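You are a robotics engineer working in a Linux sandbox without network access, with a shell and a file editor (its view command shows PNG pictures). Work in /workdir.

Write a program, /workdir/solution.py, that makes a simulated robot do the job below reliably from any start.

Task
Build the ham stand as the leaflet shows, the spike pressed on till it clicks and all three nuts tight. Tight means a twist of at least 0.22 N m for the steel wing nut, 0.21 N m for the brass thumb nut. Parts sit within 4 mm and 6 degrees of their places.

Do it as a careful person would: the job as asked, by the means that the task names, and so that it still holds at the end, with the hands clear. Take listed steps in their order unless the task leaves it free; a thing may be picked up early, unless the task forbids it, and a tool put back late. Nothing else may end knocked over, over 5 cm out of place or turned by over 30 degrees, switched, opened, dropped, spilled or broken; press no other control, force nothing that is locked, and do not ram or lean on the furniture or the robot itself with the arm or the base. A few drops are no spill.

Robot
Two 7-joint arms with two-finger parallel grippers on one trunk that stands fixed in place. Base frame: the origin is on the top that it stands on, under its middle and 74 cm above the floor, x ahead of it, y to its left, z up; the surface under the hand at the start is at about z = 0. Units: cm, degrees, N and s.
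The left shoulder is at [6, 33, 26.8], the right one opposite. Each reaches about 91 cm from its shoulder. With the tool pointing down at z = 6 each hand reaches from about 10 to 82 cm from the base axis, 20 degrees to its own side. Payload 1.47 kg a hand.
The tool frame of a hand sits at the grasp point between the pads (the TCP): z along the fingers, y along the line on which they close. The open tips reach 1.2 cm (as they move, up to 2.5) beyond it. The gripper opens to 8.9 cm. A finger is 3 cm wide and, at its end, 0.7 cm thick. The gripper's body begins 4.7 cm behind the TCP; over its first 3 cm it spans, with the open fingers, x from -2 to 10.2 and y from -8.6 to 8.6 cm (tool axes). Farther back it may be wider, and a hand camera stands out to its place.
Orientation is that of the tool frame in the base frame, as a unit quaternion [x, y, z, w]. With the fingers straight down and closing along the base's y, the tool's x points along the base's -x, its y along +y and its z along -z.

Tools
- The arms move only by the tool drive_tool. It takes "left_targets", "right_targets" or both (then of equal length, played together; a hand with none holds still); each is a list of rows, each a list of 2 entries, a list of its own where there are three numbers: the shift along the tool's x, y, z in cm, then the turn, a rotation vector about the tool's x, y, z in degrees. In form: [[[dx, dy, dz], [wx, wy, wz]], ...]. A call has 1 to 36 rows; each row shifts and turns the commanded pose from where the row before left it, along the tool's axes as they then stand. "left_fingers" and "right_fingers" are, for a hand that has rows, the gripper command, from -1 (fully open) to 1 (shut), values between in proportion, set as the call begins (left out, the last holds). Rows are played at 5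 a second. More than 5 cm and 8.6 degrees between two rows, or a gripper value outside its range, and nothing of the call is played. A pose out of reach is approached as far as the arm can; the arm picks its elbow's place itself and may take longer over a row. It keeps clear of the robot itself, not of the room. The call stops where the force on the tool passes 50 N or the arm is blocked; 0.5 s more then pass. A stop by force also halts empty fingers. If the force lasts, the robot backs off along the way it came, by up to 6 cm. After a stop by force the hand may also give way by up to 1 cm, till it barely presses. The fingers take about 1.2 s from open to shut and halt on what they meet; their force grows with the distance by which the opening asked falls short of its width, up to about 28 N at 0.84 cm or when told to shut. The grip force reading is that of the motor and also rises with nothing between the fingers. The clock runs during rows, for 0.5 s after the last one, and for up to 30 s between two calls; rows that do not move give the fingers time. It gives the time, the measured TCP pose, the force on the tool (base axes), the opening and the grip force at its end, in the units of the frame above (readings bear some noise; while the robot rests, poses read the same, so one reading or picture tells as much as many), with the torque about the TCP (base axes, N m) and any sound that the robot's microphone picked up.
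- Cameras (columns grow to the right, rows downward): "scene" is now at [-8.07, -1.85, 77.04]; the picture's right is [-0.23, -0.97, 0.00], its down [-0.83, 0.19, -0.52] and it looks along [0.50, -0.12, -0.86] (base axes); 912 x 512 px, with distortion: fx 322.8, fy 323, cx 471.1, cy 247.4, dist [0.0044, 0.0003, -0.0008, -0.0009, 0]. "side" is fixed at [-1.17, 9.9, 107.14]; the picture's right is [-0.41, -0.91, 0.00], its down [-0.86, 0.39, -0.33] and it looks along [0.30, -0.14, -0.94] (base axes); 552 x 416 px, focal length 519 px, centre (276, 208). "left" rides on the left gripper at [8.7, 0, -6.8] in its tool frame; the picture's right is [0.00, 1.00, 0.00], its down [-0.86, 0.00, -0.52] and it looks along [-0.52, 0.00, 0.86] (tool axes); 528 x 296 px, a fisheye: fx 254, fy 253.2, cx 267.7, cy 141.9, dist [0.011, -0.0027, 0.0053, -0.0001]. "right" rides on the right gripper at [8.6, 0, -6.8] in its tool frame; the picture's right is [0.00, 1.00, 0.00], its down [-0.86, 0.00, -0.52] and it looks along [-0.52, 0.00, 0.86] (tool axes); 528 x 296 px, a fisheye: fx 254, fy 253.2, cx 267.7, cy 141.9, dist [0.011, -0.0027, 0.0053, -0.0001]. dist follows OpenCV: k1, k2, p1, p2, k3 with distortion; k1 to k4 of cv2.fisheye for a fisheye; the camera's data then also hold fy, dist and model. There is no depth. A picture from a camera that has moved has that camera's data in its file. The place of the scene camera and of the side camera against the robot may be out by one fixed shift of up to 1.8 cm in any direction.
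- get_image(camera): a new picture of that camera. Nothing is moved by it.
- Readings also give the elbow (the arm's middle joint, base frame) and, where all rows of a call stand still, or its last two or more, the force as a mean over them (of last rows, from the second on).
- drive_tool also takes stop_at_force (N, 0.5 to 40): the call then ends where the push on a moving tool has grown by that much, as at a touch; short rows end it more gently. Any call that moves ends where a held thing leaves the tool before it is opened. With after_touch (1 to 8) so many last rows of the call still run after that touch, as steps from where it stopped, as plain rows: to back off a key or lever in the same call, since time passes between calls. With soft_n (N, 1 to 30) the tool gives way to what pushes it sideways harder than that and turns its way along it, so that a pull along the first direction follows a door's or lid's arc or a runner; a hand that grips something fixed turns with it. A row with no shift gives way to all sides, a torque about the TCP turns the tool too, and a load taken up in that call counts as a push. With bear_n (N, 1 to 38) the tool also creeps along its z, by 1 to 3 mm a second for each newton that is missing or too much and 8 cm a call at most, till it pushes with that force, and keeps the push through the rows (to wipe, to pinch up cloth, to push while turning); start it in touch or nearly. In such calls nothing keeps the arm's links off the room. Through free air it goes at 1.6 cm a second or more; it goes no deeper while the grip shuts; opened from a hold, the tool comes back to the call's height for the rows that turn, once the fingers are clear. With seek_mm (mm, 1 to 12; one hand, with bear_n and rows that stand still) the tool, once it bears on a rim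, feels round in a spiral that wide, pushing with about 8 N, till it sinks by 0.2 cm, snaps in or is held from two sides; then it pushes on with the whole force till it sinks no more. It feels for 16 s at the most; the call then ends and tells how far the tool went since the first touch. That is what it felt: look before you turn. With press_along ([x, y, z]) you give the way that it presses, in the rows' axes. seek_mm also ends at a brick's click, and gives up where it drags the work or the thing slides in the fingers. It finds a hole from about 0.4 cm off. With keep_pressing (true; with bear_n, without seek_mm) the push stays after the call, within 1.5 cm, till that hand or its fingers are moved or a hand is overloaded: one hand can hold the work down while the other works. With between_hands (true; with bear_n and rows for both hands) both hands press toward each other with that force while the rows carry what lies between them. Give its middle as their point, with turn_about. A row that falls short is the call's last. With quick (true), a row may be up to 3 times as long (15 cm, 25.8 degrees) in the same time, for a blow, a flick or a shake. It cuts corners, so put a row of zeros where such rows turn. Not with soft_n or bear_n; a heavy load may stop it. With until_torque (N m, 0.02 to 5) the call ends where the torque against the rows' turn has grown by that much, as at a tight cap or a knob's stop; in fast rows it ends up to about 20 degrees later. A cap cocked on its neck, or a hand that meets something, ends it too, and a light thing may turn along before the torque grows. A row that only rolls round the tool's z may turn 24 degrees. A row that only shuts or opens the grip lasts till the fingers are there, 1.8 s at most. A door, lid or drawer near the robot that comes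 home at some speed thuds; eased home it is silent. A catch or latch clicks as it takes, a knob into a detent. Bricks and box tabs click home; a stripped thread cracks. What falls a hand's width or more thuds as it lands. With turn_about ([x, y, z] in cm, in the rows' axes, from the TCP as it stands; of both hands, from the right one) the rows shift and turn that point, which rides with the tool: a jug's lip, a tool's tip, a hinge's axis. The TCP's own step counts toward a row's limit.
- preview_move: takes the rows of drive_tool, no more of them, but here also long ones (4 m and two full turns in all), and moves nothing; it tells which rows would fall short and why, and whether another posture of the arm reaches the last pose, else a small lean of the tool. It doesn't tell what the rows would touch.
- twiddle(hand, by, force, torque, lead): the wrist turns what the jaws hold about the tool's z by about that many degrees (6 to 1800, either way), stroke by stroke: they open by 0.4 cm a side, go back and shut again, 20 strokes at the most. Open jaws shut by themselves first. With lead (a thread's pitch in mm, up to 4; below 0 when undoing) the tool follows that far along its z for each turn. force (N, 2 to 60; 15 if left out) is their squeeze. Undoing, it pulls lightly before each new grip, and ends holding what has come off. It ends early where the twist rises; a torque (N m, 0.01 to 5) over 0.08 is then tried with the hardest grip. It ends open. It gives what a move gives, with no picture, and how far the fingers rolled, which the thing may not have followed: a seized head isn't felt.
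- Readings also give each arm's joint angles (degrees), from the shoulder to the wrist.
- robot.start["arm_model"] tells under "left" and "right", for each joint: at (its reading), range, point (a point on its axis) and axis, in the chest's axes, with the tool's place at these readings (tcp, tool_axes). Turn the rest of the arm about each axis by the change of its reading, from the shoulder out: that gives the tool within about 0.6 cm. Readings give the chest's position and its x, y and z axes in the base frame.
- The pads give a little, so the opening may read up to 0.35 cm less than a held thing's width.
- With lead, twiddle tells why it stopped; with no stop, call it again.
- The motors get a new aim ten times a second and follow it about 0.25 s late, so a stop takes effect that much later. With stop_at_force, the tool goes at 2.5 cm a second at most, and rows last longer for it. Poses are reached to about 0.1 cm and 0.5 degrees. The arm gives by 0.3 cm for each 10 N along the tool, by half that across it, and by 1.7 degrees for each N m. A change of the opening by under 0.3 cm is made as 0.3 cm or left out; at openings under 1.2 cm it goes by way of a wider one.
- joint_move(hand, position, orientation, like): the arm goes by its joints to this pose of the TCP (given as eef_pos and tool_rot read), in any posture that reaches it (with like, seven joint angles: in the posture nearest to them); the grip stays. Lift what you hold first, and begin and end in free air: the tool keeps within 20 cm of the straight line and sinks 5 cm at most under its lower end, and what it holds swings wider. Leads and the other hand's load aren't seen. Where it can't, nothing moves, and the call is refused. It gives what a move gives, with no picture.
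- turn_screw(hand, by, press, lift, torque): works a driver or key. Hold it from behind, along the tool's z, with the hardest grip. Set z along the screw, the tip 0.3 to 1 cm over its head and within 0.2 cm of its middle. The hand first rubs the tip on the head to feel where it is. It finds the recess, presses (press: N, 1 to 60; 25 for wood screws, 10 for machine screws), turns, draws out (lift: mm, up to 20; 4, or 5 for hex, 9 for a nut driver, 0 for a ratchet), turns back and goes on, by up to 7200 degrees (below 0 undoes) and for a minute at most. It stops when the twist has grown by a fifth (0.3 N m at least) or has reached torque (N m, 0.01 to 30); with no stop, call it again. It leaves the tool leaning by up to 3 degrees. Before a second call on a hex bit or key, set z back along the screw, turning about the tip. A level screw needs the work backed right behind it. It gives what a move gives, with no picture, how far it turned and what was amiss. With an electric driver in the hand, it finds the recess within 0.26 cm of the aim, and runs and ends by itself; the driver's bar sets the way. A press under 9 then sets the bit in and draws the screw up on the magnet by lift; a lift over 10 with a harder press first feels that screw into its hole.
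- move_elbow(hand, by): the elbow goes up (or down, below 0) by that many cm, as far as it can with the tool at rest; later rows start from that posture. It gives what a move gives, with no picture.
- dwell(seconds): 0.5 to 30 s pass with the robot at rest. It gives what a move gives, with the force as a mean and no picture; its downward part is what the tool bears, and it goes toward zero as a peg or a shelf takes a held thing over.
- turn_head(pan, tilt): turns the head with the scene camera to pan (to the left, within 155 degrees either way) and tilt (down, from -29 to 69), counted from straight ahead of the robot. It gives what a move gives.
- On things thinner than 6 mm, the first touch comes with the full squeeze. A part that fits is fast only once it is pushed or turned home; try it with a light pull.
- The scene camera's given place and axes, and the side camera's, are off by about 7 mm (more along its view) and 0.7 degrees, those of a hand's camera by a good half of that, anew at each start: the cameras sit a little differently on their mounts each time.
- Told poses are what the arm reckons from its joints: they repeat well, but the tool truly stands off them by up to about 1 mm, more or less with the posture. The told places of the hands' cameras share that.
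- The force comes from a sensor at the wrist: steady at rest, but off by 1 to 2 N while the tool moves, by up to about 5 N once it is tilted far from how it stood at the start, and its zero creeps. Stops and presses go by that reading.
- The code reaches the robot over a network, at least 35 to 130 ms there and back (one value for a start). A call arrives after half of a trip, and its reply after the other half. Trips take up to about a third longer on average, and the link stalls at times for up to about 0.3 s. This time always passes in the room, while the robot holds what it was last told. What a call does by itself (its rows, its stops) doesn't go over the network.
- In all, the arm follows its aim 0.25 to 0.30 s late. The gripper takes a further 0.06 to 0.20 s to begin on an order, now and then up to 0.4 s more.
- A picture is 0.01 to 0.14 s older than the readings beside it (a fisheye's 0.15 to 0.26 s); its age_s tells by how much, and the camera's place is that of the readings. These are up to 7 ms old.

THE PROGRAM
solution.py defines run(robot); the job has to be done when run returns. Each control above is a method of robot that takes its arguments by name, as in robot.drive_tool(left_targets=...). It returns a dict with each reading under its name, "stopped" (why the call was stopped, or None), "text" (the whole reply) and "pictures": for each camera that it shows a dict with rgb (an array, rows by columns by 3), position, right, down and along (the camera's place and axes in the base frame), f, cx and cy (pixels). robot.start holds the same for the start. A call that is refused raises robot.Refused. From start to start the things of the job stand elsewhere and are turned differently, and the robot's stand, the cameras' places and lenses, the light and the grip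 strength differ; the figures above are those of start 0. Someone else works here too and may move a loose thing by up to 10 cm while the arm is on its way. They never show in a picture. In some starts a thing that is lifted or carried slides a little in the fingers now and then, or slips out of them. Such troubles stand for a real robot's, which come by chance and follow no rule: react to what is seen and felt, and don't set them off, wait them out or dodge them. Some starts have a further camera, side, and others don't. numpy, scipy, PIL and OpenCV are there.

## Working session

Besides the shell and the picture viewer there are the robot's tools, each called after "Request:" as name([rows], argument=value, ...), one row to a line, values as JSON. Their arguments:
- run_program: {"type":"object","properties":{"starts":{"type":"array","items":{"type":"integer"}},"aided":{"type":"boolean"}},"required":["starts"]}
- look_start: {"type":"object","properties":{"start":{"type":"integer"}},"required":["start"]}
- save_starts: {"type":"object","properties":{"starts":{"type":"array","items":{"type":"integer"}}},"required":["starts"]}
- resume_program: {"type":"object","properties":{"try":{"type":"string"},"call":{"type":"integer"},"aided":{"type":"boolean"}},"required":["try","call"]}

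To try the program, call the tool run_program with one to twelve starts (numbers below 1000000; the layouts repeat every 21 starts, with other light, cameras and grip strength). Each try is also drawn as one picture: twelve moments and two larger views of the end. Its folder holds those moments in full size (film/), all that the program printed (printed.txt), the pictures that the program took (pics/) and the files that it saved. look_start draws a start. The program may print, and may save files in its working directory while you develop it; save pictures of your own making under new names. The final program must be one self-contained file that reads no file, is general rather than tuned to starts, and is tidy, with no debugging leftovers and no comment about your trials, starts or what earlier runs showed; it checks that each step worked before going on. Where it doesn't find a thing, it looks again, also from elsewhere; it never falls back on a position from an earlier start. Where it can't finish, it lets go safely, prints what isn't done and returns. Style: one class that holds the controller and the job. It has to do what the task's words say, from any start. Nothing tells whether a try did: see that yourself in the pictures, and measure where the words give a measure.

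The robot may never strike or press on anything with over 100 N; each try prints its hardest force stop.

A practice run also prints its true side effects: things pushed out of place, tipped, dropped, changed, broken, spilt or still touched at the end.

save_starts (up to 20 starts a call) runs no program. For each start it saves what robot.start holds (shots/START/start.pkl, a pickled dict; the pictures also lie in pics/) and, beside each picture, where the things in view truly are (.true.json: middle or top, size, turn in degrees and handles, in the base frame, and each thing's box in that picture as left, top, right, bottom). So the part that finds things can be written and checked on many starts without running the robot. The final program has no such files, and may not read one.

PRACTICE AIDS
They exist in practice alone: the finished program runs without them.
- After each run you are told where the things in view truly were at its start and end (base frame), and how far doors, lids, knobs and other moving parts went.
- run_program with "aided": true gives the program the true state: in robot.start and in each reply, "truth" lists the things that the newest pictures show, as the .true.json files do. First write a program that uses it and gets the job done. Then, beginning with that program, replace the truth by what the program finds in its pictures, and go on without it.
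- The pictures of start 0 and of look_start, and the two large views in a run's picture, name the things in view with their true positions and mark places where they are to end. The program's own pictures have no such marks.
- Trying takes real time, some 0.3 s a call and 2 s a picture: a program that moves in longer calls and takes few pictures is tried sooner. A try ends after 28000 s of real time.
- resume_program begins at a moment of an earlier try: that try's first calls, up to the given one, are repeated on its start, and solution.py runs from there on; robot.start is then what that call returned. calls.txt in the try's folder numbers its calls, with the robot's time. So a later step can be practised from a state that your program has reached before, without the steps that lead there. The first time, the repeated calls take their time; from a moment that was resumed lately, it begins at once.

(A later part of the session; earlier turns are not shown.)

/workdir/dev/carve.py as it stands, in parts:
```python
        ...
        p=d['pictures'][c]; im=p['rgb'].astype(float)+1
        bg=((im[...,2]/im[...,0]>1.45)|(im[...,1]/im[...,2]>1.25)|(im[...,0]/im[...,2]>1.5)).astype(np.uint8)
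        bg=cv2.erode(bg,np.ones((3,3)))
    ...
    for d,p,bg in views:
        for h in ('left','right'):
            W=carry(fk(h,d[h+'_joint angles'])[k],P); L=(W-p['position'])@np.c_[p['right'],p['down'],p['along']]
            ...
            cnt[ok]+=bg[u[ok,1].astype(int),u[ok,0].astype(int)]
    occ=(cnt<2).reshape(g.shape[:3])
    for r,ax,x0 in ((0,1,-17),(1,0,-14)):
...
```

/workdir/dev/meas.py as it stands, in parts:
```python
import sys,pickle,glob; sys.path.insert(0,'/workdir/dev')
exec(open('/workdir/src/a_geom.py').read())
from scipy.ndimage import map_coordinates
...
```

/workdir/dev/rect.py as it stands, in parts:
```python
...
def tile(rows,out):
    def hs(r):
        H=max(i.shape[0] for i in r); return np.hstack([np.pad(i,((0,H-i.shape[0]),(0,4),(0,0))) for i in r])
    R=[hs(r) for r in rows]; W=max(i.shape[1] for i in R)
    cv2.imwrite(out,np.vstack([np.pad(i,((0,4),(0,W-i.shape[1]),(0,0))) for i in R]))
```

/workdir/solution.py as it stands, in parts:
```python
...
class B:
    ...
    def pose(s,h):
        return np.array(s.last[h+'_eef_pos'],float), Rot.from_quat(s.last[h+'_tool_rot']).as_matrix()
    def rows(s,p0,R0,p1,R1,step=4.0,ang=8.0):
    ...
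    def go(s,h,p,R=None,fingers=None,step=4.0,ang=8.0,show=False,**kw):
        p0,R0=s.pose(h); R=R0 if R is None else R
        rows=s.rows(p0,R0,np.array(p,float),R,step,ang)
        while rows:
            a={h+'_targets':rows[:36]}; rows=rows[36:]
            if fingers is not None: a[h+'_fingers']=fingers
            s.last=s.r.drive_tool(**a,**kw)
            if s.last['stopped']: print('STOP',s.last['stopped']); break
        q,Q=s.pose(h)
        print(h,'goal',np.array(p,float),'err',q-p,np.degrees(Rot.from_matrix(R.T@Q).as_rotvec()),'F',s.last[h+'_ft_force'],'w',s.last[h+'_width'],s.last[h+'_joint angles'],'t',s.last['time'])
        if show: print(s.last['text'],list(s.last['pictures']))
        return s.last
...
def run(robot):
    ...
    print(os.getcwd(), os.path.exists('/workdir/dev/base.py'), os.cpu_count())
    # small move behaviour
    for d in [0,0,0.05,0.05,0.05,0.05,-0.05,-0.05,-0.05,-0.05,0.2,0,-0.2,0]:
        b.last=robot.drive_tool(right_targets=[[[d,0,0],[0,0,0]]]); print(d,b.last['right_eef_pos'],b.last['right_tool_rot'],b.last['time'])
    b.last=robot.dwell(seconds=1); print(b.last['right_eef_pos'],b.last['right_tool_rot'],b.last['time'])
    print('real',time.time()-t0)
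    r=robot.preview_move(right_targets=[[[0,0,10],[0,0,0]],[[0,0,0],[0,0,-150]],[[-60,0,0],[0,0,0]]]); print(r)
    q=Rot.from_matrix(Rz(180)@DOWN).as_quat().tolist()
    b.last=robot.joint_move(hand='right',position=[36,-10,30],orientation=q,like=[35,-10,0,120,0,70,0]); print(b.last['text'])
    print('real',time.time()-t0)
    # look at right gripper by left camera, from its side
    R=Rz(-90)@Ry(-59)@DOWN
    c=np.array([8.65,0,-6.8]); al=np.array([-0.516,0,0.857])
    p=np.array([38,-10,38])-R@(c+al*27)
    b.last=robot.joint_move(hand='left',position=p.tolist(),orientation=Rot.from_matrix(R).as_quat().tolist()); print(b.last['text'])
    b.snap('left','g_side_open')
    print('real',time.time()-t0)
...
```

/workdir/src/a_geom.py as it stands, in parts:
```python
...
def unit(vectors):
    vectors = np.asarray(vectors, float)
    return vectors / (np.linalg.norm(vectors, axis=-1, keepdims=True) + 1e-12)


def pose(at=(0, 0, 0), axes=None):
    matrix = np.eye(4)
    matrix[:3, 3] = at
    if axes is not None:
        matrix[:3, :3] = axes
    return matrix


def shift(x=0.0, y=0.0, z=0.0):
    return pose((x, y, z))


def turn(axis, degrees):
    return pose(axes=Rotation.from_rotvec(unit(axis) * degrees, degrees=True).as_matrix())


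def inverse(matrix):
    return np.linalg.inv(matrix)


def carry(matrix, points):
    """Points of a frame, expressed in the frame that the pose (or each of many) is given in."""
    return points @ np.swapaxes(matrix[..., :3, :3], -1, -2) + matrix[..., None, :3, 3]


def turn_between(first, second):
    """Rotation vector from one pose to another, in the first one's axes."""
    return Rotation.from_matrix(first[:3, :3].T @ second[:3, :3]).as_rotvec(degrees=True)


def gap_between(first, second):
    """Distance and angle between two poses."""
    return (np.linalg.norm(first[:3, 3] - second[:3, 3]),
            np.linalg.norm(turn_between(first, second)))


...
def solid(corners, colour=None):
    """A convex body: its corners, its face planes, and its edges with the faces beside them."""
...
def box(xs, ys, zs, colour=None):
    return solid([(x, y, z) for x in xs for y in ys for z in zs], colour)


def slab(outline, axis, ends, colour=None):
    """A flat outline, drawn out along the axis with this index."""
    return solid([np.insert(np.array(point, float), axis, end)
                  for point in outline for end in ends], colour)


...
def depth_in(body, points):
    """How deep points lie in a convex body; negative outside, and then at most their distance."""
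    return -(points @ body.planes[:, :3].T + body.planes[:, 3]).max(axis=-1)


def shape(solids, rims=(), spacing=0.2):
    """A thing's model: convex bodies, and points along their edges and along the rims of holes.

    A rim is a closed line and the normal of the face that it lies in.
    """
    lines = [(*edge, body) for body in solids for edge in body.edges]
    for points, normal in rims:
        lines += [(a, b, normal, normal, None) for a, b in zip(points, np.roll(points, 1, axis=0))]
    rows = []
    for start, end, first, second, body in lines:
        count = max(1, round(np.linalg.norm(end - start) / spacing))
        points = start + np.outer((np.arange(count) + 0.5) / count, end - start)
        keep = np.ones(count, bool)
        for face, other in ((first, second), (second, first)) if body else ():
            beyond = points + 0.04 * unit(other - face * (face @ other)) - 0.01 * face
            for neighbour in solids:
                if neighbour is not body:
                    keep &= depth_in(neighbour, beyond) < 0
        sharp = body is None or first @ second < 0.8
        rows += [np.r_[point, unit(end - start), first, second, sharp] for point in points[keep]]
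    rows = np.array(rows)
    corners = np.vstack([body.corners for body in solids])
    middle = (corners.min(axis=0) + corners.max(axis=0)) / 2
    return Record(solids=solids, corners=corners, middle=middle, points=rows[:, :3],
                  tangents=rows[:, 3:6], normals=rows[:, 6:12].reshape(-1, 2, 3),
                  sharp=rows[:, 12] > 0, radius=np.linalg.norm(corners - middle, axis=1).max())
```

View /workdir/tmp/a.png

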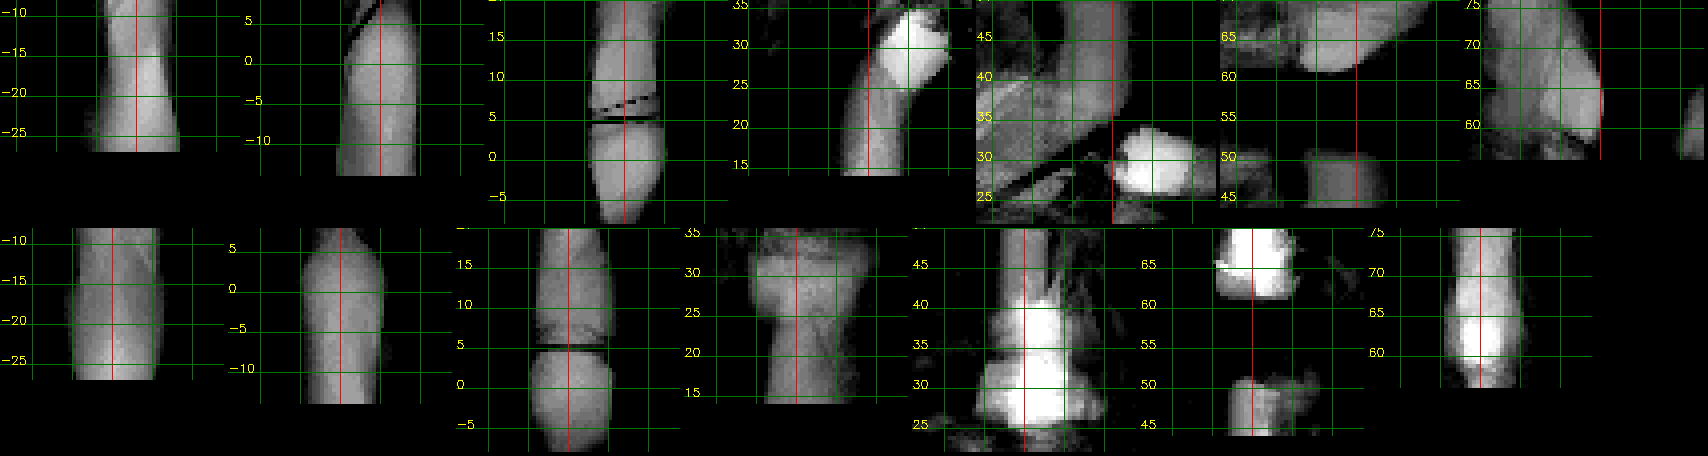

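```bash
cd /workdir; sed -i "s/for h in ('left','right'):/for h in (sys.argv[1],):/; s/im\[...,1\]\/im\[...,2\]>1.25/im[...,1]\/im[...,2]>1.6/; s/occ=(cnt<2)/occ=(cnt<3)/; s#tmp/a.png#tmp/'+sys.argv[1]+'.png#" dev/carve.py; python3 dev/carve.py left; python3 dev/carve.py right; python3 -c "
import cv2,numpy as np
cv2.imwrite('tmp/a.png',np.vstack([cv2.imread('tmp/left.png'),cv2.imread('tmp/right.png')]))"
```

```text
(no output)
```

View /workdir/tmp/a.png

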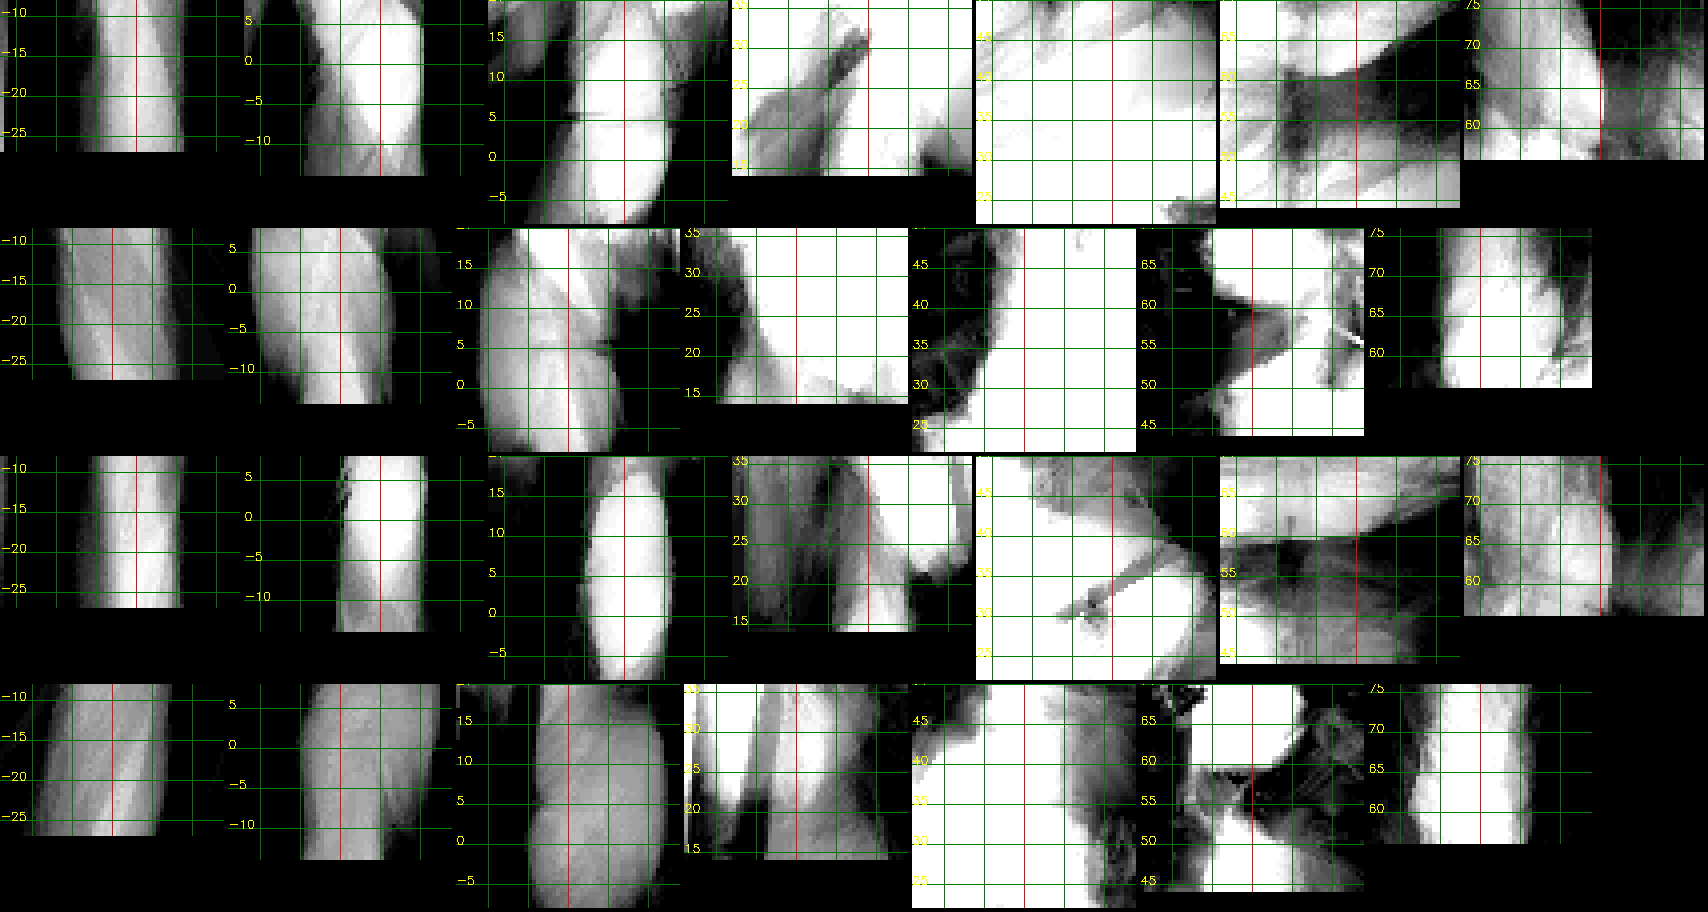

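```bash
cd /workdir; cat > src/b_robot.py <<'EOF'
HANDS = ("left", "right")
DOWN = turn(Y, 180)
OPEN = 8.89
EYE = np.array([8.65, 0.0, -6.8])
EYE_TILT = 31.0

# Balls (link, x, y, z, radius) round the right arm as it points straight up, from its shoulder.
ARM_BALLS = np.array([
    (0, 0, 0, -24, 6.3), (0, -7, 0, -24, 3.5), (0, 0, 0, -17, 5.0), (1, 0, 0, -11, 5.0),
    (1, 0, 0, -5.5, 5.0), (1, 0, 0, 0, 5.4), (2, 0, 7.5, 0, 5.0), (2, 0, 7.5, 6, 5.0),
    (2, 0, 6, 11, 5.2), (2, 0, 1, 11, 5.4), (2, 0, 0, 17, 5.0), (3, 1, 0, 22, 5.0),
    (3, 5.25, 0, 29.3, 5.4), (4, 5.25, -6.5, 29.3, 4.8), (4, 1.5, -6.5, 34, 4.8),
    (4, -2.5, -4.5, 39, 4.8), (4, -2.5, 0, 40, 4.8), (4, -2.5, 0, 46, 4.6),
    (5, -2.5, -1, 51, 4.6), (5, -2.5, -5.5, 55, 4.0), (5, -2.5, -7, 59.5, 3.6),
    (5, -2.5, -6.5, 63.6, 4.0), (6, -2.5, 0, 63.6, 4.6), (6, -8.5, 0, 64.5, 5.0),
    (6, -10.1, 0, 70, 4.4)])
# Balls (x, y, z, radius) round the gripper in the tool frame, and round the trunk.
HAND_BALLS = np.array([
    (0, 0, -14.5, 4.6), (0, 2, -10.5, 3.9), (0, -2, -10.5, 3.9), (0, 2.6, -6.5, 3.3),
    (0, -2.6, -6.5, 3.3), (-4.2, 0, -10.2, 3.0), (5.5, 0, -11, 1.6), (9.5, 0, -8.5, 2.4)])
TRUNK_BALLS = np.array([(0, 0, 3, 6.0)] + [(0, 0, z, 4.5) for z in range(8, 76, 5)], float)


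def fingertip(width):
    """How far the tips reach beyond the TCP: the fingers swing on links."""
    return np.sqrt(5.5 ** 2 - (width / 2 - 0.9) ** 2) - 3.0


def fingers(width):
    tip, inner = fingertip(width), width / 2
    bodies = []
    for side in (1, -1):
        knuckle = [(1.6, inner + 0.1, tip - 4.1), (1.6, inner + 1.6, tip - 3.9),
                   (0.9, 5.1 + 0.4 * width, tip - 6.0), (0.9, 5.1 + 0.4 * width, tip - 8.0),
                   (1.6, inner * 0.6 + 0.4, -4.9)]
        bodies += [box((-1.6, 1.6), (side * inner, side * (inner + 0.7)), (tip - 4.1, tip)),
                   box((-1.3, 1.3), (side * (inner + 0.7), side * (inner + 1.35)),
                       (tip - 4.1, tip - 1.25)),
                   solid([(s * x, side * y, z) for x, y, z in knuckle for s in (1, -1)])]
    return bodies


def gripper(width):
    housing = [(a * x, b * y, z) for x, y, z in ((2.9, 5.1, -4.7), (3.9, 4.7, -15.5))
               for a in (1, -1) for b in (1, -1)]
    camera = [(7.7, -7.9), (10.2, -6.5), (11.5, -8.7), (9.0, -10.2)]
    stalk = [(3.5, -11.6), (8.2, -8.7), (8.8, -9.8), (3.5, -13.0)]
    return shape(fingers(width) + [solid(housing), box((-6.1, -3), (-2.1, 2.1), (-12, -8.3)),
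                                   slab(camera, 1, (-1.6, 1.6)), slab(stalk, 1, (-0.6, 0.6))],
                 spacing=0.7)


EOF
cat > src/d_arm.py <<'EOF'
    # ------------------------------------------------------------------ readings

    def call(self, control, **arguments):
        reply = getattr(self.robot, control)(**arguments)
        self.readings.update(reply)
        self.settled = control == "dwell"
        return reply

    def tool(self, hand):
        return pose(self.readings[hand + "_eef_pos"],
                    Rotation.from_quat(self.readings[hand + "_tool_rot"]).as_matrix())

    def joints(self, hand):
        return np.array(self.readings[hand + "_joint angles"], float)

    def width(self, hand):
        return self.readings[hand + "_width"]

    def force(self, hand):
        return np.array(self.readings[hand + "_ft_force"], float)

    def rest(self, seconds=0.5):
        return self.call("dwell", seconds=seconds)

    # ---------------------------------------------------------------- kinematics

    def read_arm(self, hand):
        """The arm's joint axes, tool and collision balls with all joints at zero."""
        model = self.robot.start["arm_model"][hand]
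        chain = pose(self.readings["chest position"], np.array(self.readings["chest axes"]).T)
        points, axes = [], []
        for angle, point, axis in zip(model["at"], np.array(model["point"]), model["axis"]):
            points.append(carry(chain, point[None])[0])
            axes.append(chain[:3, :3] @ unit(axis))
            chain = chain @ pose(point) @ turn(axis, -angle) @ pose(-point)
        tool = chain @ pose(model["tcp"], np.array(model["tool_axes"]).T)
        mirror = (1, 1 if hand == "right" else -1, 1)
        return Record(points=np.array(points), axes=np.array(axes), tool=tool,
                      limits=np.array(model["range"]).T, shoulder=points[0],
                      link=np.r_[ARM_BALLS[:, 0], [7] * len(HAND_BALLS)].astype(int),
                      balls=np.vstack([points[0] + ARM_BALLS[:, 1:4] * mirror,
                                       carry(tool, HAND_BALLS[:, :3])]),
                      radii=np.r_[ARM_BALLS[:, 4], HAND_BALLS[:, 3]])

    def links(self, hand, joints):
        """For each row of joint angles, how the base and the seven links are moved."""
        arm = self.arms[hand]
        joints = np.radians(np.atleast_2d(joints))
        frames = np.tile(np.eye(4), (8, len(joints), 1, 1))
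        for k, (point, axis) in enumerate(zip(arm.points, arm.axes)):
            step = frames[0].copy()
            step[:, :3, :3] = Rotation.from_rotvec(joints[:, k, None] * axis).as_matrix()
            step[:, :3, 3] = point - step[:, :3, :3] @ point
            frames[k + 1] = frames[k] @ step
        return frames

    def tool_at(self, hand, joints):
        return self.links(hand, joints)[7] @ self.arms[hand].tool

    def balls(self, hand, joints):
        arm = self.arms[hand]
        frames = self.links(hand, joints)[arm.link]
        return np.einsum("bnij,bj->nbi", frames[..., :3, :], np.c_[arm.balls, arm.link * 0 + 1])

    def solve(self, hand, goals, seeds, rounds=25):
        """Joint angles for tool poses, with each seed's third joint kept; NaN where it fails."""
        arm, free = self.arms[hand], [0, 1, 3, 4, 5, 6]
        joints = np.array(seeds, float)
        busy = np.arange(len(joints))
        for _ in range(rounds):
            frames = self.links(hand, joints[busy])
            tools = frames[7] @ arm.tool
            twist = goals[busy, :3, :3] @ tools[:, :3, :3].transpose(0, 2, 1)
            error = np.c_[(goals[busy, :3, 3] - tools[:, :3, 3]) / 30,
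                          Rotation.from_matrix(twist).as_rotvec()]
            axes = np.einsum("knij,kj->nki", frames[free][..., :3, :3], arm.axes[free])
            points = np.einsum("knij,kj->nki", frames[free][..., :3, :],
                               np.c_[arm.points[free], np.ones(6)])
            slopes = np.dstack([np.cross(axes, tools[:, None, :3, 3] - points) / 30, axes])
            step = np.linalg.solve(slopes @ slopes.transpose(0, 2, 1) + 1e-3 * np.eye(6),
                                   slopes @ error[..., None])[..., 0]
            step /= np.maximum(1, np.abs(step).max(axis=1, keepdims=True) / 0.5)
            joints[np.ix_(busy, free)] += np.degrees(step)
            busy = busy[np.linalg.norm(error, axis=1) > 1e-3]
            if not len(busy):
                break
        joints[busy] = np.nan
        middle = arm.limits.mean(axis=0)
        return (joints - middle + 180) % 360 - 180 + middle

    def seeds(self, hand, goals, swivel):
        """Elbow-up postures that point at the goals."""
        arm = self.arms[hand]
        towards = goals[:, :3, 3] - 22 * goals[:, :3, 2] - arm.shoulder
        heading = np.degrees(np.arctan2(towards[:, 1], towards[:, 0])) * arm.axes[0, 2]
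        seeds = np.tile([0, 5, swivel, 110, 0, 65, 0.0], (len(goals), 1))
        seeds[:, 0] = heading - swivel
        twist = self.tool_at(hand, seeds)[:, :3, :3].transpose(0, 2, 1) @ goals[:, :3, :3]
        roll = np.arctan2(twist[:, 1, 0] - twist[:, 0, 1], twist[:, 0, 0] + twist[:, 1, 1])
        seeds[:, 6] = np.degrees(roll) * np.sign(arm.axes[6] @ arm.tool[:3, 2])
        return seeds

    # ----------------------------------------------------------------- clearance

    def own_room(self, hand, joints):
        """Least distance of the arm from itself, the trunk and the other arm's column."""
        arm, other = self.arms[hand], self.arms[self.other(hand)]
        balls = self.balls(hand, joints)
        inner, outer = arm.link <= 2, arm.link >= 5
        gaps = (np.linalg.norm(balls[:, inner, None] - balls[:, None, outer], axis=3)
                - arm.radii[inner, None] - arm.radii[outer])
        column = other.link <= 1
        fixed = np.vstack([TRUNK_BALLS, np.c_[other.balls[column], other.radii[column]]])
        return np.minimum(gaps.min(axis=(1, 2)), self.ball_gap(balls, arm.radii, fixed))

    @staticmethod
    def ball_gap(balls, radii, others):
        distances = np.linalg.norm(balls[:, :, None] - others[:, :3], axis=3)
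        return (distances - radii[:, None] - others[:, 3]).min(axis=(1, 2))

    def arms_gap(self, hand, joints, other_joints):
        """Least distance between the two arms, with room for the other's fingers."""
        other = self.other(hand)
        others = np.vstack([np.c_[self.balls(other, other_joints)[0], self.arms[other].radii],
                            np.r_[self.tool_at(other, other_joints)[0, :3, 3], 6.0]])
        balls = np.hstack([self.balls(hand, joints), self.tool_at(hand, joints)[:, None, :3, 3]])
        return self.ball_gap(balls, np.r_[self.arms[hand].radii, 3.0], others)

    def obstacles(self, but=()):
        return [thing for thing in self.things if thing.pose is not None
                and thing.hand is None and not any(thing is skipped for skipped in but)]

    def arm_room(self, hand, joints, but=()):
        """Least distance of the arm's links from the table and the things on it."""
        arm = self.arms[hand]
        moving = (arm.link > 1) & (arm.link < 7)
        balls, radii = self.balls(hand, joints)[:, moving], arm.radii[moving]
        gaps = balls[..., 2] - radii
        for thing in self.obstacles(but):
            local = carry(inverse(thing.pose), balls)
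            near = np.linalg.norm(local - thing.shape.middle, axis=2) < thing.shape.radius + 12
            depth = np.max([depth_in(body, local[near]) for body in thing.shape.solids], axis=0)
            gaps[near] = np.minimum(gaps[near], -depth - (radii * near)[near])
        return gaps.min(axis=1)

    def room(self, model, poses, things, enough=4.0):
        """Least distance of a model, at each of its poses, from the things."""
        gaps = np.full(len(poses), float(enough))
        for thing in things:
            local = inverse(thing.pose) @ poses
            middles = carry(local, model.middle[None])[:, 0]
            near = np.flatnonzero(np.linalg.norm(middles - thing.shape.middle, axis=1)
                                  < model.radius + thing.shape.radius + enough)
            for moved, still, frames in ((model, thing.shape, local[near]),
                                         (thing.shape, model, inverse(local[near]))):
                points = carry(frames, moved.probes)
                low, high = still.corners.min(axis=0), still.corners.max(axis=0)
                row, column = np.nonzero(((points > low - enough) & (points < high + enough))
                                         .all(axis=2))
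                depth = np.max([depth_in(body, points[row, column]) for body in still.solids],
                               axis=0)
                np.minimum.at(gaps, near[row], -depth)
        return gaps

    @staticmethod
    def height(model, poses):
        """Least distance of a model, at each of its poses, from the table."""
        return carry(poses, model.corners)[..., 2].min(axis=-1)

    def postures(self, hand, courses, but=(), spare_roll=12.0):
        """For each course of tool poses, the best posture at its first pose and what it costs.

        The cost is infinite where the arm cannot follow the course.
        """
        courses = np.asarray(courses)
        low, high = self.arms[hand].limits
        spare = np.array([15, 12, 15, 8, 15, 12, spare_roll])
        best, costs = np.zeros((len(courses), 7)), np.full(len(courses), np.inf)
        for swivel in (0, 30, -30, 60, -60):
            rows = np.flatnonzero(costs > 1 + abs(swivel) / 60)
            if not len(rows):
                break
            joints = self.seeds(hand, courses[rows, 0], swivel)
            cost = np.zeros(len(rows))
            for k in range(courses.shape[1]):
                solved = self.solve(hand, courses[rows, k], joints)
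                good = ((solved > low + spare) & (solved < high - spare)).all(axis=1)
                if k:
                    good &= (np.abs(solved - joints) < 75).all(axis=1)
                first = (first if k else solved)[good]
                rows, joints, cost = rows[good], solved[good], cost[good]
                if not len(rows):
                    break
                room = np.minimum(self.own_room(hand, joints), self.arm_room(hand, joints, but))
                slack = (np.minimum(joints - low, high - joints) - spare).min(axis=1)
                cost = np.maximum(cost, np.where(room < 1.0, np.inf, np.clip(5 - room, 0, 4) * 0.7
                                                 + np.clip(25 - slack, 0, 25) / 12))
            cost += abs(swivel) / 60
            better = cost < costs[rows]
            best[rows[better]], costs[rows[better]] = first[better], cost[better]
        return best, costs

    # -------------------------------------------------------------------- motion

    @staticmethod
    def other(hand):
        return HANDS[1 - HANDS.index(hand)]

    def load(self, hand):
        return next((thing for thing in self.things if thing.hand == hand), None)

    def hand_shape(self, width):
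        width = round(width * 5) / 5
        if width not in self.grippers:
            self.grippers[width] = gripper(width)
        return self.grippers[width]

    def way_room(self, hand, start, end):
        """Least distance from anything along the straight way between two postures.

        Near its ends the way may be as tight as the ends themselves are.
        """
        count = int(np.abs(end - start).max() / 2) + 2
        way = np.linspace(start, end, count)
        tools, things, load = self.tool_at(hand, way), self.obstacles(), self.load(hand)
        model = self.hand_shape(self.width(hand))
        gaps = [self.own_room(hand, way) + 1.5, self.arm_room(hand, way),
                self.arms_gap(hand, way, self.joints(self.other(hand))) + 1,
                self.room(model, tools, things), self.height(model, tools)]
        if load:
            gaps += [self.room(load.shape, tools @ load.grip, things),
                     self.height(load.shape, tools @ load.grip)]
        gaps = np.array(gaps)
        ease = np.clip(1 - np.abs(way - way[[0, -1], None]).max(axis=2) / 12, 0, 1)
        return (gaps + np.clip(3.2 - gaps[:, [0, -1]], 0, None) @ ease).min()

    def raised(self, hand, joints):
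        """The posture itself, and postures with the tool lifted and, higher up, made upright."""
        tool = self.tool_at(hand, joints)[0]
        lean = np.cross(tool[:3, 2], -Z)
        upright = pose(tool[:3, 3], turn(lean + 1e-9, np.degrees(np.arccos(
            np.clip(-tool[2, 2], -1, 1))))[:3, :3] @ tool[:3, :3])
        inward = unit((self.arms[hand].shoulder - tool[:3, 3]) * (1, 1, 0))
        goals = [pose(back * inward + Z * max(level - tool[2, 3], 0)) @ start
                 for start in (tool, upright) for level in (20, 34, 42, 52) for back in (0, 12, -8)]
        solved = self.solve(hand, np.array(goals), np.tile(joints, (len(goals), 1)))
        low, high = self.arms[hand].limits
        good = ((solved > low + 3) & (solved < high - 3) & (np.abs(solved - joints) < 90))
        return np.unique(np.vstack([joints, solved[good.all(axis=1)]]).round(1), axis=0)

    def route(self, hand, goal):
        """The shortest clear chain of postures to the goal, by way of lifted ones if need be."""
        start = self.joints(hand)
        known = {}

        def clear(a, b):
            key = (*a, *b)
            if key not in known:
                known[key] = np.abs(a - b).max() < 0.2 or self.way_room(hand, a, b) > 3.0
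            return known[key]

        chains = [[start, a, b, goal] for a in self.raised(hand, start)
                  for b in self.raised(hand, goal)]
        chains.sort(key=lambda chain: np.abs(np.diff(chain, axis=0)).max(axis=1).sum()
                    + 0.2 * np.abs(np.diff(chain, axis=0)).sum())
        for _, a, b, _ in chains:
            if clear(start, a) and clear(b, goal) and clear(a, b):
                return [a, b, goal]
        return None

    def travel(self, hand, goal):
        """Takes the arm to a posture by its joints, the other arm giving way."""
        self.make_way(hand, goal)
        route = self.route(hand, goal)
        if route is None:
            raise Setback(f"no clear way for the {hand} arm")
        for end in route:
            start = self.joints(hand)
            change = np.abs(end - start)
            if change.max() < 0.5:
                continue
            legs = int(max(change[:6].max() / 70, change[6] / 170)) + 1
            for joints in np.linspace(start, end, legs + 1)[1:]:
                tool = self.tool_at(hand, joints)[0]
                try:
                    reply = self.call("joint_move", hand=hand, position=tool[:3, 3].tolist(),
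                                      orientation=Rotation.from_matrix(tool[:3, :3]).as_quat()
                                      .tolist(), like=joints.tolist())
                except self.robot.Refused as refusal:
                    raise Setback(f"the {hand} arm cannot go there: {refusal}")
                if reply["stopped"]:
                    raise Setback(f"the {hand} arm was stopped: {reply['stopped']}")

    def make_way(self, hand, goal):
        """Parks the other arm, turned away, if it stands near the way to this posture."""
        other = self.other(hand)
        way = np.linspace(self.joints(hand), goal, 12)
        now = self.joints(other)
        if self.parking or self.arms_gap(hand, way, now).min() > 9:
            return
        parks = [np.array([heading, -25, 0, 100, 0, 105, np.clip(now[6], -90, 90)])
                 for heading in (-70, -40, -100, -10)]
        park = max(parks, key=lambda joints: min(self.arms_gap(hand, way, joints).min(), 12))
        self.parking = True
        try:
            self.travel(other, park)
        finally:
            self.parking = False

    def move(self, hand, goal, step=3.0, **options):
        """Drives the tool straight to a pose; tells whether the call was stopped."""
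        start = self.tool(hand)
        distance, angle = gap_between(start, goal)
        count = int(max(distance / step, angle / 8)) + 1
        spin = turn_between(start, goal) / count
        rows, axes = [], start[:3, :3]
        for _ in range(count):
            rows.append([(axes.T @ (goal[:3, 3] - start[:3, 3]) / count).tolist(), spin.tolist()])
            axes = axes @ Rotation.from_rotvec(spin, degrees=True).as_matrix()
        for first in range(0, count, 36):
            reply = self.call("drive_tool", **{hand + "_targets": rows[first:first + 36]},
                              **options)
            if reply["stopped"]:
                return True
        return False

    def set_opening(self, hand, width):
        command = float(np.clip(1 - 2 * width / OPEN, -1, 1))
        self.call("drive_tool", **{hand + "_targets": [STILL], hand + "_fingers": command})

EOF
python3 - <<'EOF'
s=open('/workdir/src/a_geom.py').read()
s=s.replace('''    return Record(solids=solids, corners=corners, middle=middle, points=rows[:, :3],
''','''    _, sparse = np.unique(np.floor(rows[:, :3] / 0.6), axis=0, return_index=True)
    return Record(solids=solids, corners=corners, middle=middle, points=rows[:, :3],
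                  probes=rows[sparse, :3],
''')
open('/workdir/src/a_geom.py','w').write(s)
s=open('/workdir/src/b_robot.py').read()
s=s.replace('OPEN = 8.89\n','OPEN = 8.89\nSTILL = [[0, 0, 0], [0, 0, 0]]\n')
open('/workdir/src/b_robot.py','w').write(s)
EOF
cat > dev/head_tmp.py <<'EOF'
class Setback(Exception):
    pass
class HamStand:
    def __init__(self, robot):
        self.robot=robot; self.readings=dict(robot.start); self.settled=True; self.things=[]; self.grippers={}; self.parking=False
        self.arms={h:self.read_arm(h) for h in HANDS}
EOF
cat > dev/e4.py <<'EOF'
    def snap(self,cam,name):
        if not self.settled: self.rest()
        r=self.robot.get_image(camera=cam); p=r['pictures'][cam]
        pickle.dump((p,{k:v for k,v in self.readings.items() if k!='pictures'},r.get('truth')),open(name+'.pkl','wb'))
    def goto(self,hand,T,name=None):
        q,c=self.postures(hand,[[T]])
        if not np.isfinite(c[0]): print('unreachable',name); return False
        try: self.travel(hand,q[0])
        except Setback as e: print(name,e); return False
        print(name,'cost',c[0].round(2),q[0].round(0),'dq',np.abs(self.joints(hand)-q[0]).max().round(1),'err',np.round(gap_between(self.tool(hand),T),2),self.readings['time'])
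        if name: self.snap(hand,name)
        return True
import pickle
np.set_printoptions(precision=3, suppress=True, linewidth=160)
def eyepose(eye,heading,tilt):
    """camera side towards heading; tilt = how far the view leans outwards from straight down"""
    R=turn(Z,heading+180)@turn(Y,EYE_TILT+tilt)@DOWN
    return pose(eye)@R@pose(-EYE)
def run(robot):
    j=HamStand(robot)
    pickle.dump({k:v for k,v in robot.start.items() if k!='pictures'},open('start.pkl','wb'))
    for h in HANDS:
        T=j.tool(h); j.move(h,shift(z=max(0,40-T[2,3]))@T)
    for h in HANDS:
        s=1 if h=='left' else -1; b=j.arms[h].shoulder*(1,1,0)
        for k,(az,r,tilt) in enumerate([(-62,34,-12),(-22,58,0),(0,34,-12),(22,58,0),(62,34,-12)]):
            d=turn(Z,az*s)[:3,0]
            j.goto(h,eyepose(b+d*r+Z*46,az*s,tilt),f'sv_{h}{k}')
EOF
cat src/a_geom.py src/b_robot.py dev/head_tmp.py src/d_arm.py dev/e4.py > solution.py
```

```text
(no output)
```

Request:
run_program(starts=[8,0], aided=true)

```text
start 8: the program ran to its end; ended at 53 s after 43 calls; force stops 0; side effects: none; picture: runs/006_start8/film.png
truly, at the start (base frame, cm): ham stand board middle [35.9, 34.3, 2.2], turned 151.0 degrees; wooden upright middle [31.9, -0.8, 12.2], turned -27.0 degrees; dark brace middle [24.8, 5.2, 4.6], turned -169.0 degrees; steel spacer middle [0.4, -8.7, 2.2], turned -100.0 degrees; dark brace middle [11.7, 3.2, 4.6], turned -99.0 degrees; steel spacer middle [40.6, -0.3, 2.2], turned 99.0 degrees; hoof saddle middle [72.6, 30.5, 1.5], turned -138.0 degrees; clamp bar middle [73.5, 59.9, 0.8], turned -45.0 degrees; red drip cup middle [61.0, 43.5, 1.7], turned 31.0 degrees; black cradle middle [49.8, 51.5, 2.3], turned 121.0 degrees; steel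 wing nut middle [23.1, -14.9, 0.9], turned -92.0 degrees; steel wing nut middle [21.5, 19.1, 0.9], turned 112.0 degrees; brass thumb nut middle [84.9, 40.3, 0.9], turned -160.0 degrees; blunt spike middle [75.5, 39.4, 0.8], turned -85.0 degrees; leaflet middle [64.9, 2.2, 13.3], turned -140.0 degrees
truly, at the end (base frame, cm): ham stand board middle [35.9, 34.3, 2.2], turned 151.0 degrees; wooden upright middle [31.9, -0.8, 12.2], turned -27.0 degrees; dark brace middle [24.8, 5.2, 4.6], turned -169.0 degrees; steel spacer middle [0.4, -8.7, 2.2], turned -100.0 degrees; dark brace middle [11.7, 3.2, 4.6], turned -99.0 degrees; steel spacer middle [40.6, -0.3, 2.2], turned 99.0 degrees; hoof saddle middle [72.6, 30.5, 1.5], turned -138.0 degrees; clamp bar middle [73.5, 59.9, 0.8], turned -45.0 degrees; red drip cup middle [61.0, 43.5, 1.7], turned 31.0 degrees; black cradle middle [49.8, 51.5, 2.3], turned 121.0 degrees; steel wing nut middle [23.1, -14.9, 0.9], turned -92.0 degrees; steel wing nut middle [21.5, 19.1, 0.9], turned 112.0 degrees; brass thumb nut middle [84.9, 40.3, 0.9], turned -160.0 degrees; blunt spike middle [75.5, 39.4, 0.8], turned -85.0 degrees
sv_left0 cost 0.0 [ 62. -55.   0. 142.   0.  74.  -0.] dq 1.9 err [0.04 0.29] 13.6
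sv_left1 cost 0.0 [ 22. -10.   0. 119.   0.  40.  -0.] dq 0.8 err [0.09 0.2 ] 18.4
sv_left2 cost 0.0 [ -0. -55.   0. 142.   0.  74.  -0.] dq 0.3 err [0.07 0.28] 23.0
sv_left3 cost 0.0 [-22. -10.   0. 119.   0.  40.  -0.] dq 0.4 err [0.08 0.21] 26.9
sv_left4 cost 0.0 [-62. -55.   0. 142.   0.  74.  -0.] dq 0.3 err [0.08 0.22] 30.6
sv_right0 cost 0.0 [ 62. -55.   0. 142.   0.  74.  -0.] dq 1.7 err [0.03 0.14] 36.9
sv_right1 cost 0.0 [ 22. -10.   0. 119.   0.  40.  -0.] dq 1.0 err [0.01 0.18] 41.5
sv_right2 cost 0.0 [ -0. -55.   0. 142.   0.  74.  -0.] dq 0.2 err [0.02 0.25] 46.2
sv_right3 cost 0.0 [-22. -10.   0. 119.   0.  40.  -0.] dq 0.4 err [0.04 0.3 ] 49.3
sv_right4 cost 0.0 [-62. -55.   0. 142.   0.  74.  -0.] dq 0.2 err [0.04 0.31] 52.3

start 0: the program ran to its end; ended at 48 s after 41 calls; force stops 0; side effects: none; picture: runs/006_start0/film.png
truly, at the start (base frame, cm): ham stand board middle [27.6, -13.5, 2.2], turned -93.0 degrees; wooden upright middle [42.4, -47.9, 12.2], turned 22.0 degrees; dark brace middle [32.4, -40.3, 4.6], turned -115.0 degrees; steel spacer middle [43.2, -10.1, 2.2], turned -20.0 degrees; dark brace middle [26.6, -50.1, 4.6], turned -101.0 degrees; steel spacer middle [46.7, -19.5, 2.2], turned -93.0 degrees; hoof saddle middle [45.3, 12.4, 1.5], turned -90.0 degrees; clamp bar middle [49.0, 20.0, 0.8], turned 59.0 degrees; red drip cup middle [28.4, 39.4, 1.7], turned 144.0 degrees; black cradle middle [28.5, 15.1, 2.3], turned 90.0 degrees; steel wing nut middle [20.8, -39.6, 0.9], turned -94.0 degrees; steel wing nut middle [11.7, -24.1, 0.9], turned -103.0 degrees; brass thumb nut middle [17.1, 17.1, 0.9], turned -95.0 degrees; blunt spike middle [45.5, -3.5, 0.8], turned 79.0 degrees; leaflet middle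 [61.8, -14.9, 13.3], turned -98.0 degrees
truly, at the end (base frame, cm): ham stand board middle [27.6, -13.5, 2.2], turned -93.0 degrees; wooden upright middle [42.4, -47.9, 12.2], turned 22.0 degrees; dark brace middle [32.4, -40.3, 4.6], turned -115.0 degrees; steel spacer middle [43.2, -10.1, 2.2], turned -20.0 degrees; dark brace middle [26.6, -50.1, 4.6], turned -101.0 degrees; steel spacer middle [46.7, -19.5, 2.2], turned -93.0 degrees; hoof saddle middle [45.3, 12.4, 1.5], turned -90.0 degrees; clamp bar middle [49.0, 20.0, 0.8], turned 59.0 degrees; red drip cup middle [28.4, 39.4, 1.7], turned 144.0 degrees; black cradle middle [28.5, 15.1, 2.3], turned 90.0 degrees; steel wing nut middle [20.8, -39.6, 0.9], turned -94.0 degrees; steel wing nut middle [11.7, -24.1, 0.9], turned -103.0 degrees; brass thumb nut middle [17.1, 17.1, 0.9], turned -95.0 degrees; blunt spike middle [45.5, -3.5, 0.8], turned 79.0 degrees
sv_left0 cost 0.0 [ 62. -55.   0. 142.  -0.  74.   0.] dq 1.7 err [0.03 0.2 ] 7.5
sv_left1 cost 0.0 [ 22. -10.   0. 119.  -0.  40.   0.] dq 0.3 err [0.04 0.29] 15.3
sv_left2 cost 0.0 [ -0. -55.   0. 142.  -0.  74.   0.] dq 0.0 err [0.07 0.11] 19.2
sv_left3 cost 0.0 [-22. -10.   0. 119.  -0.  40.   0.] dq 0.3 err [0.11 0.28] 22.1
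sv_left4 cost 0.0 [-62. -55.   0. 142.  -0.  74.   0.] dq 0.2 err [0.08 0.24] 25.1
sv_right0 cost 0.0 [ 62. -55.   0. 142.   0.  74.   0.] dq 1.8 err [0.06 0.31] 31.1
sv_right1 cost 0.0 [ 22. -10.   0. 119.   0.  40.   0.] dq 0.7 err [0.04 0.18] 36.4
sv_right2 cost 0.0 [  0. -55.   0. 142.   0.  74.   0.] dq 0.3 err [0.08 0.34] 40.7
sv_right3 cost 0.0 [-22. -10.   0. 119.   0.  40.   0.] dq 0.2 err [0.09 0.16] 44.4
sv_right4 cost 0.0 [-62. -55.   0. 142.   0.  74.   0.] dq 0.4 err [0.12 0.23] 47.2
```

```bash
cd /workdir; ls runs; cat runs/*_start8/printed.txt
```

```text
003_start0
004_start0
005_start0
006_start0
006_start8
sv_left0 cost 0.0 [ 62. -55.   0. 142.   0.  74.  -0.] dq 1.9 err [0.04 0.29] 13.6
sv_left1 cost 0.0 [ 22. -10.   0. 119.   0.  40.  -0.] dq 0.8 err [0.09 0.2 ] 18.4
sv_left2 cost 0.0 [ -0. -55.   0. 142.   0.  74.  -0.] dq 0.3 err [0.07 0.28] 23.0
sv_left3 cost 0.0 [-22. -10.   0. 119.   0.  40.  -0.] dq 0.4 err [0.08 0.21] 26.9
sv_left4 cost 0.0 [-62. -55.   0. 142.   0.  74.  -0.] dq 0.3 err [0.08 0.22] 30.6
sv_right0 cost 0.0 [ 62. -55.   0. 142.   0.  74.  -0.] dq 1.7 err [0.03 0.14] 36.9
sv_right1 cost 0.0 [ 22. -10.   0. 119.   0.  40.  -0.] dq 1.0 err [0.01 0.18] 41.5
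sv_right2 cost 0.0 [ -0. -55.   0. 142.   0.  74.  -0.] dq 0.2 err [0.02 0.25] 46.2
sv_right3 cost 0.0 [-22. -10.   0. 119.   0.  40.  -0.] dq 0.4 err [0.04 0.3 ] 49.3
sv_right4 cost 0.0 [-62. -55.   0. 142.   0.  74.  -0.] dq 0.2 err [0.04 0.31] 52.3
```

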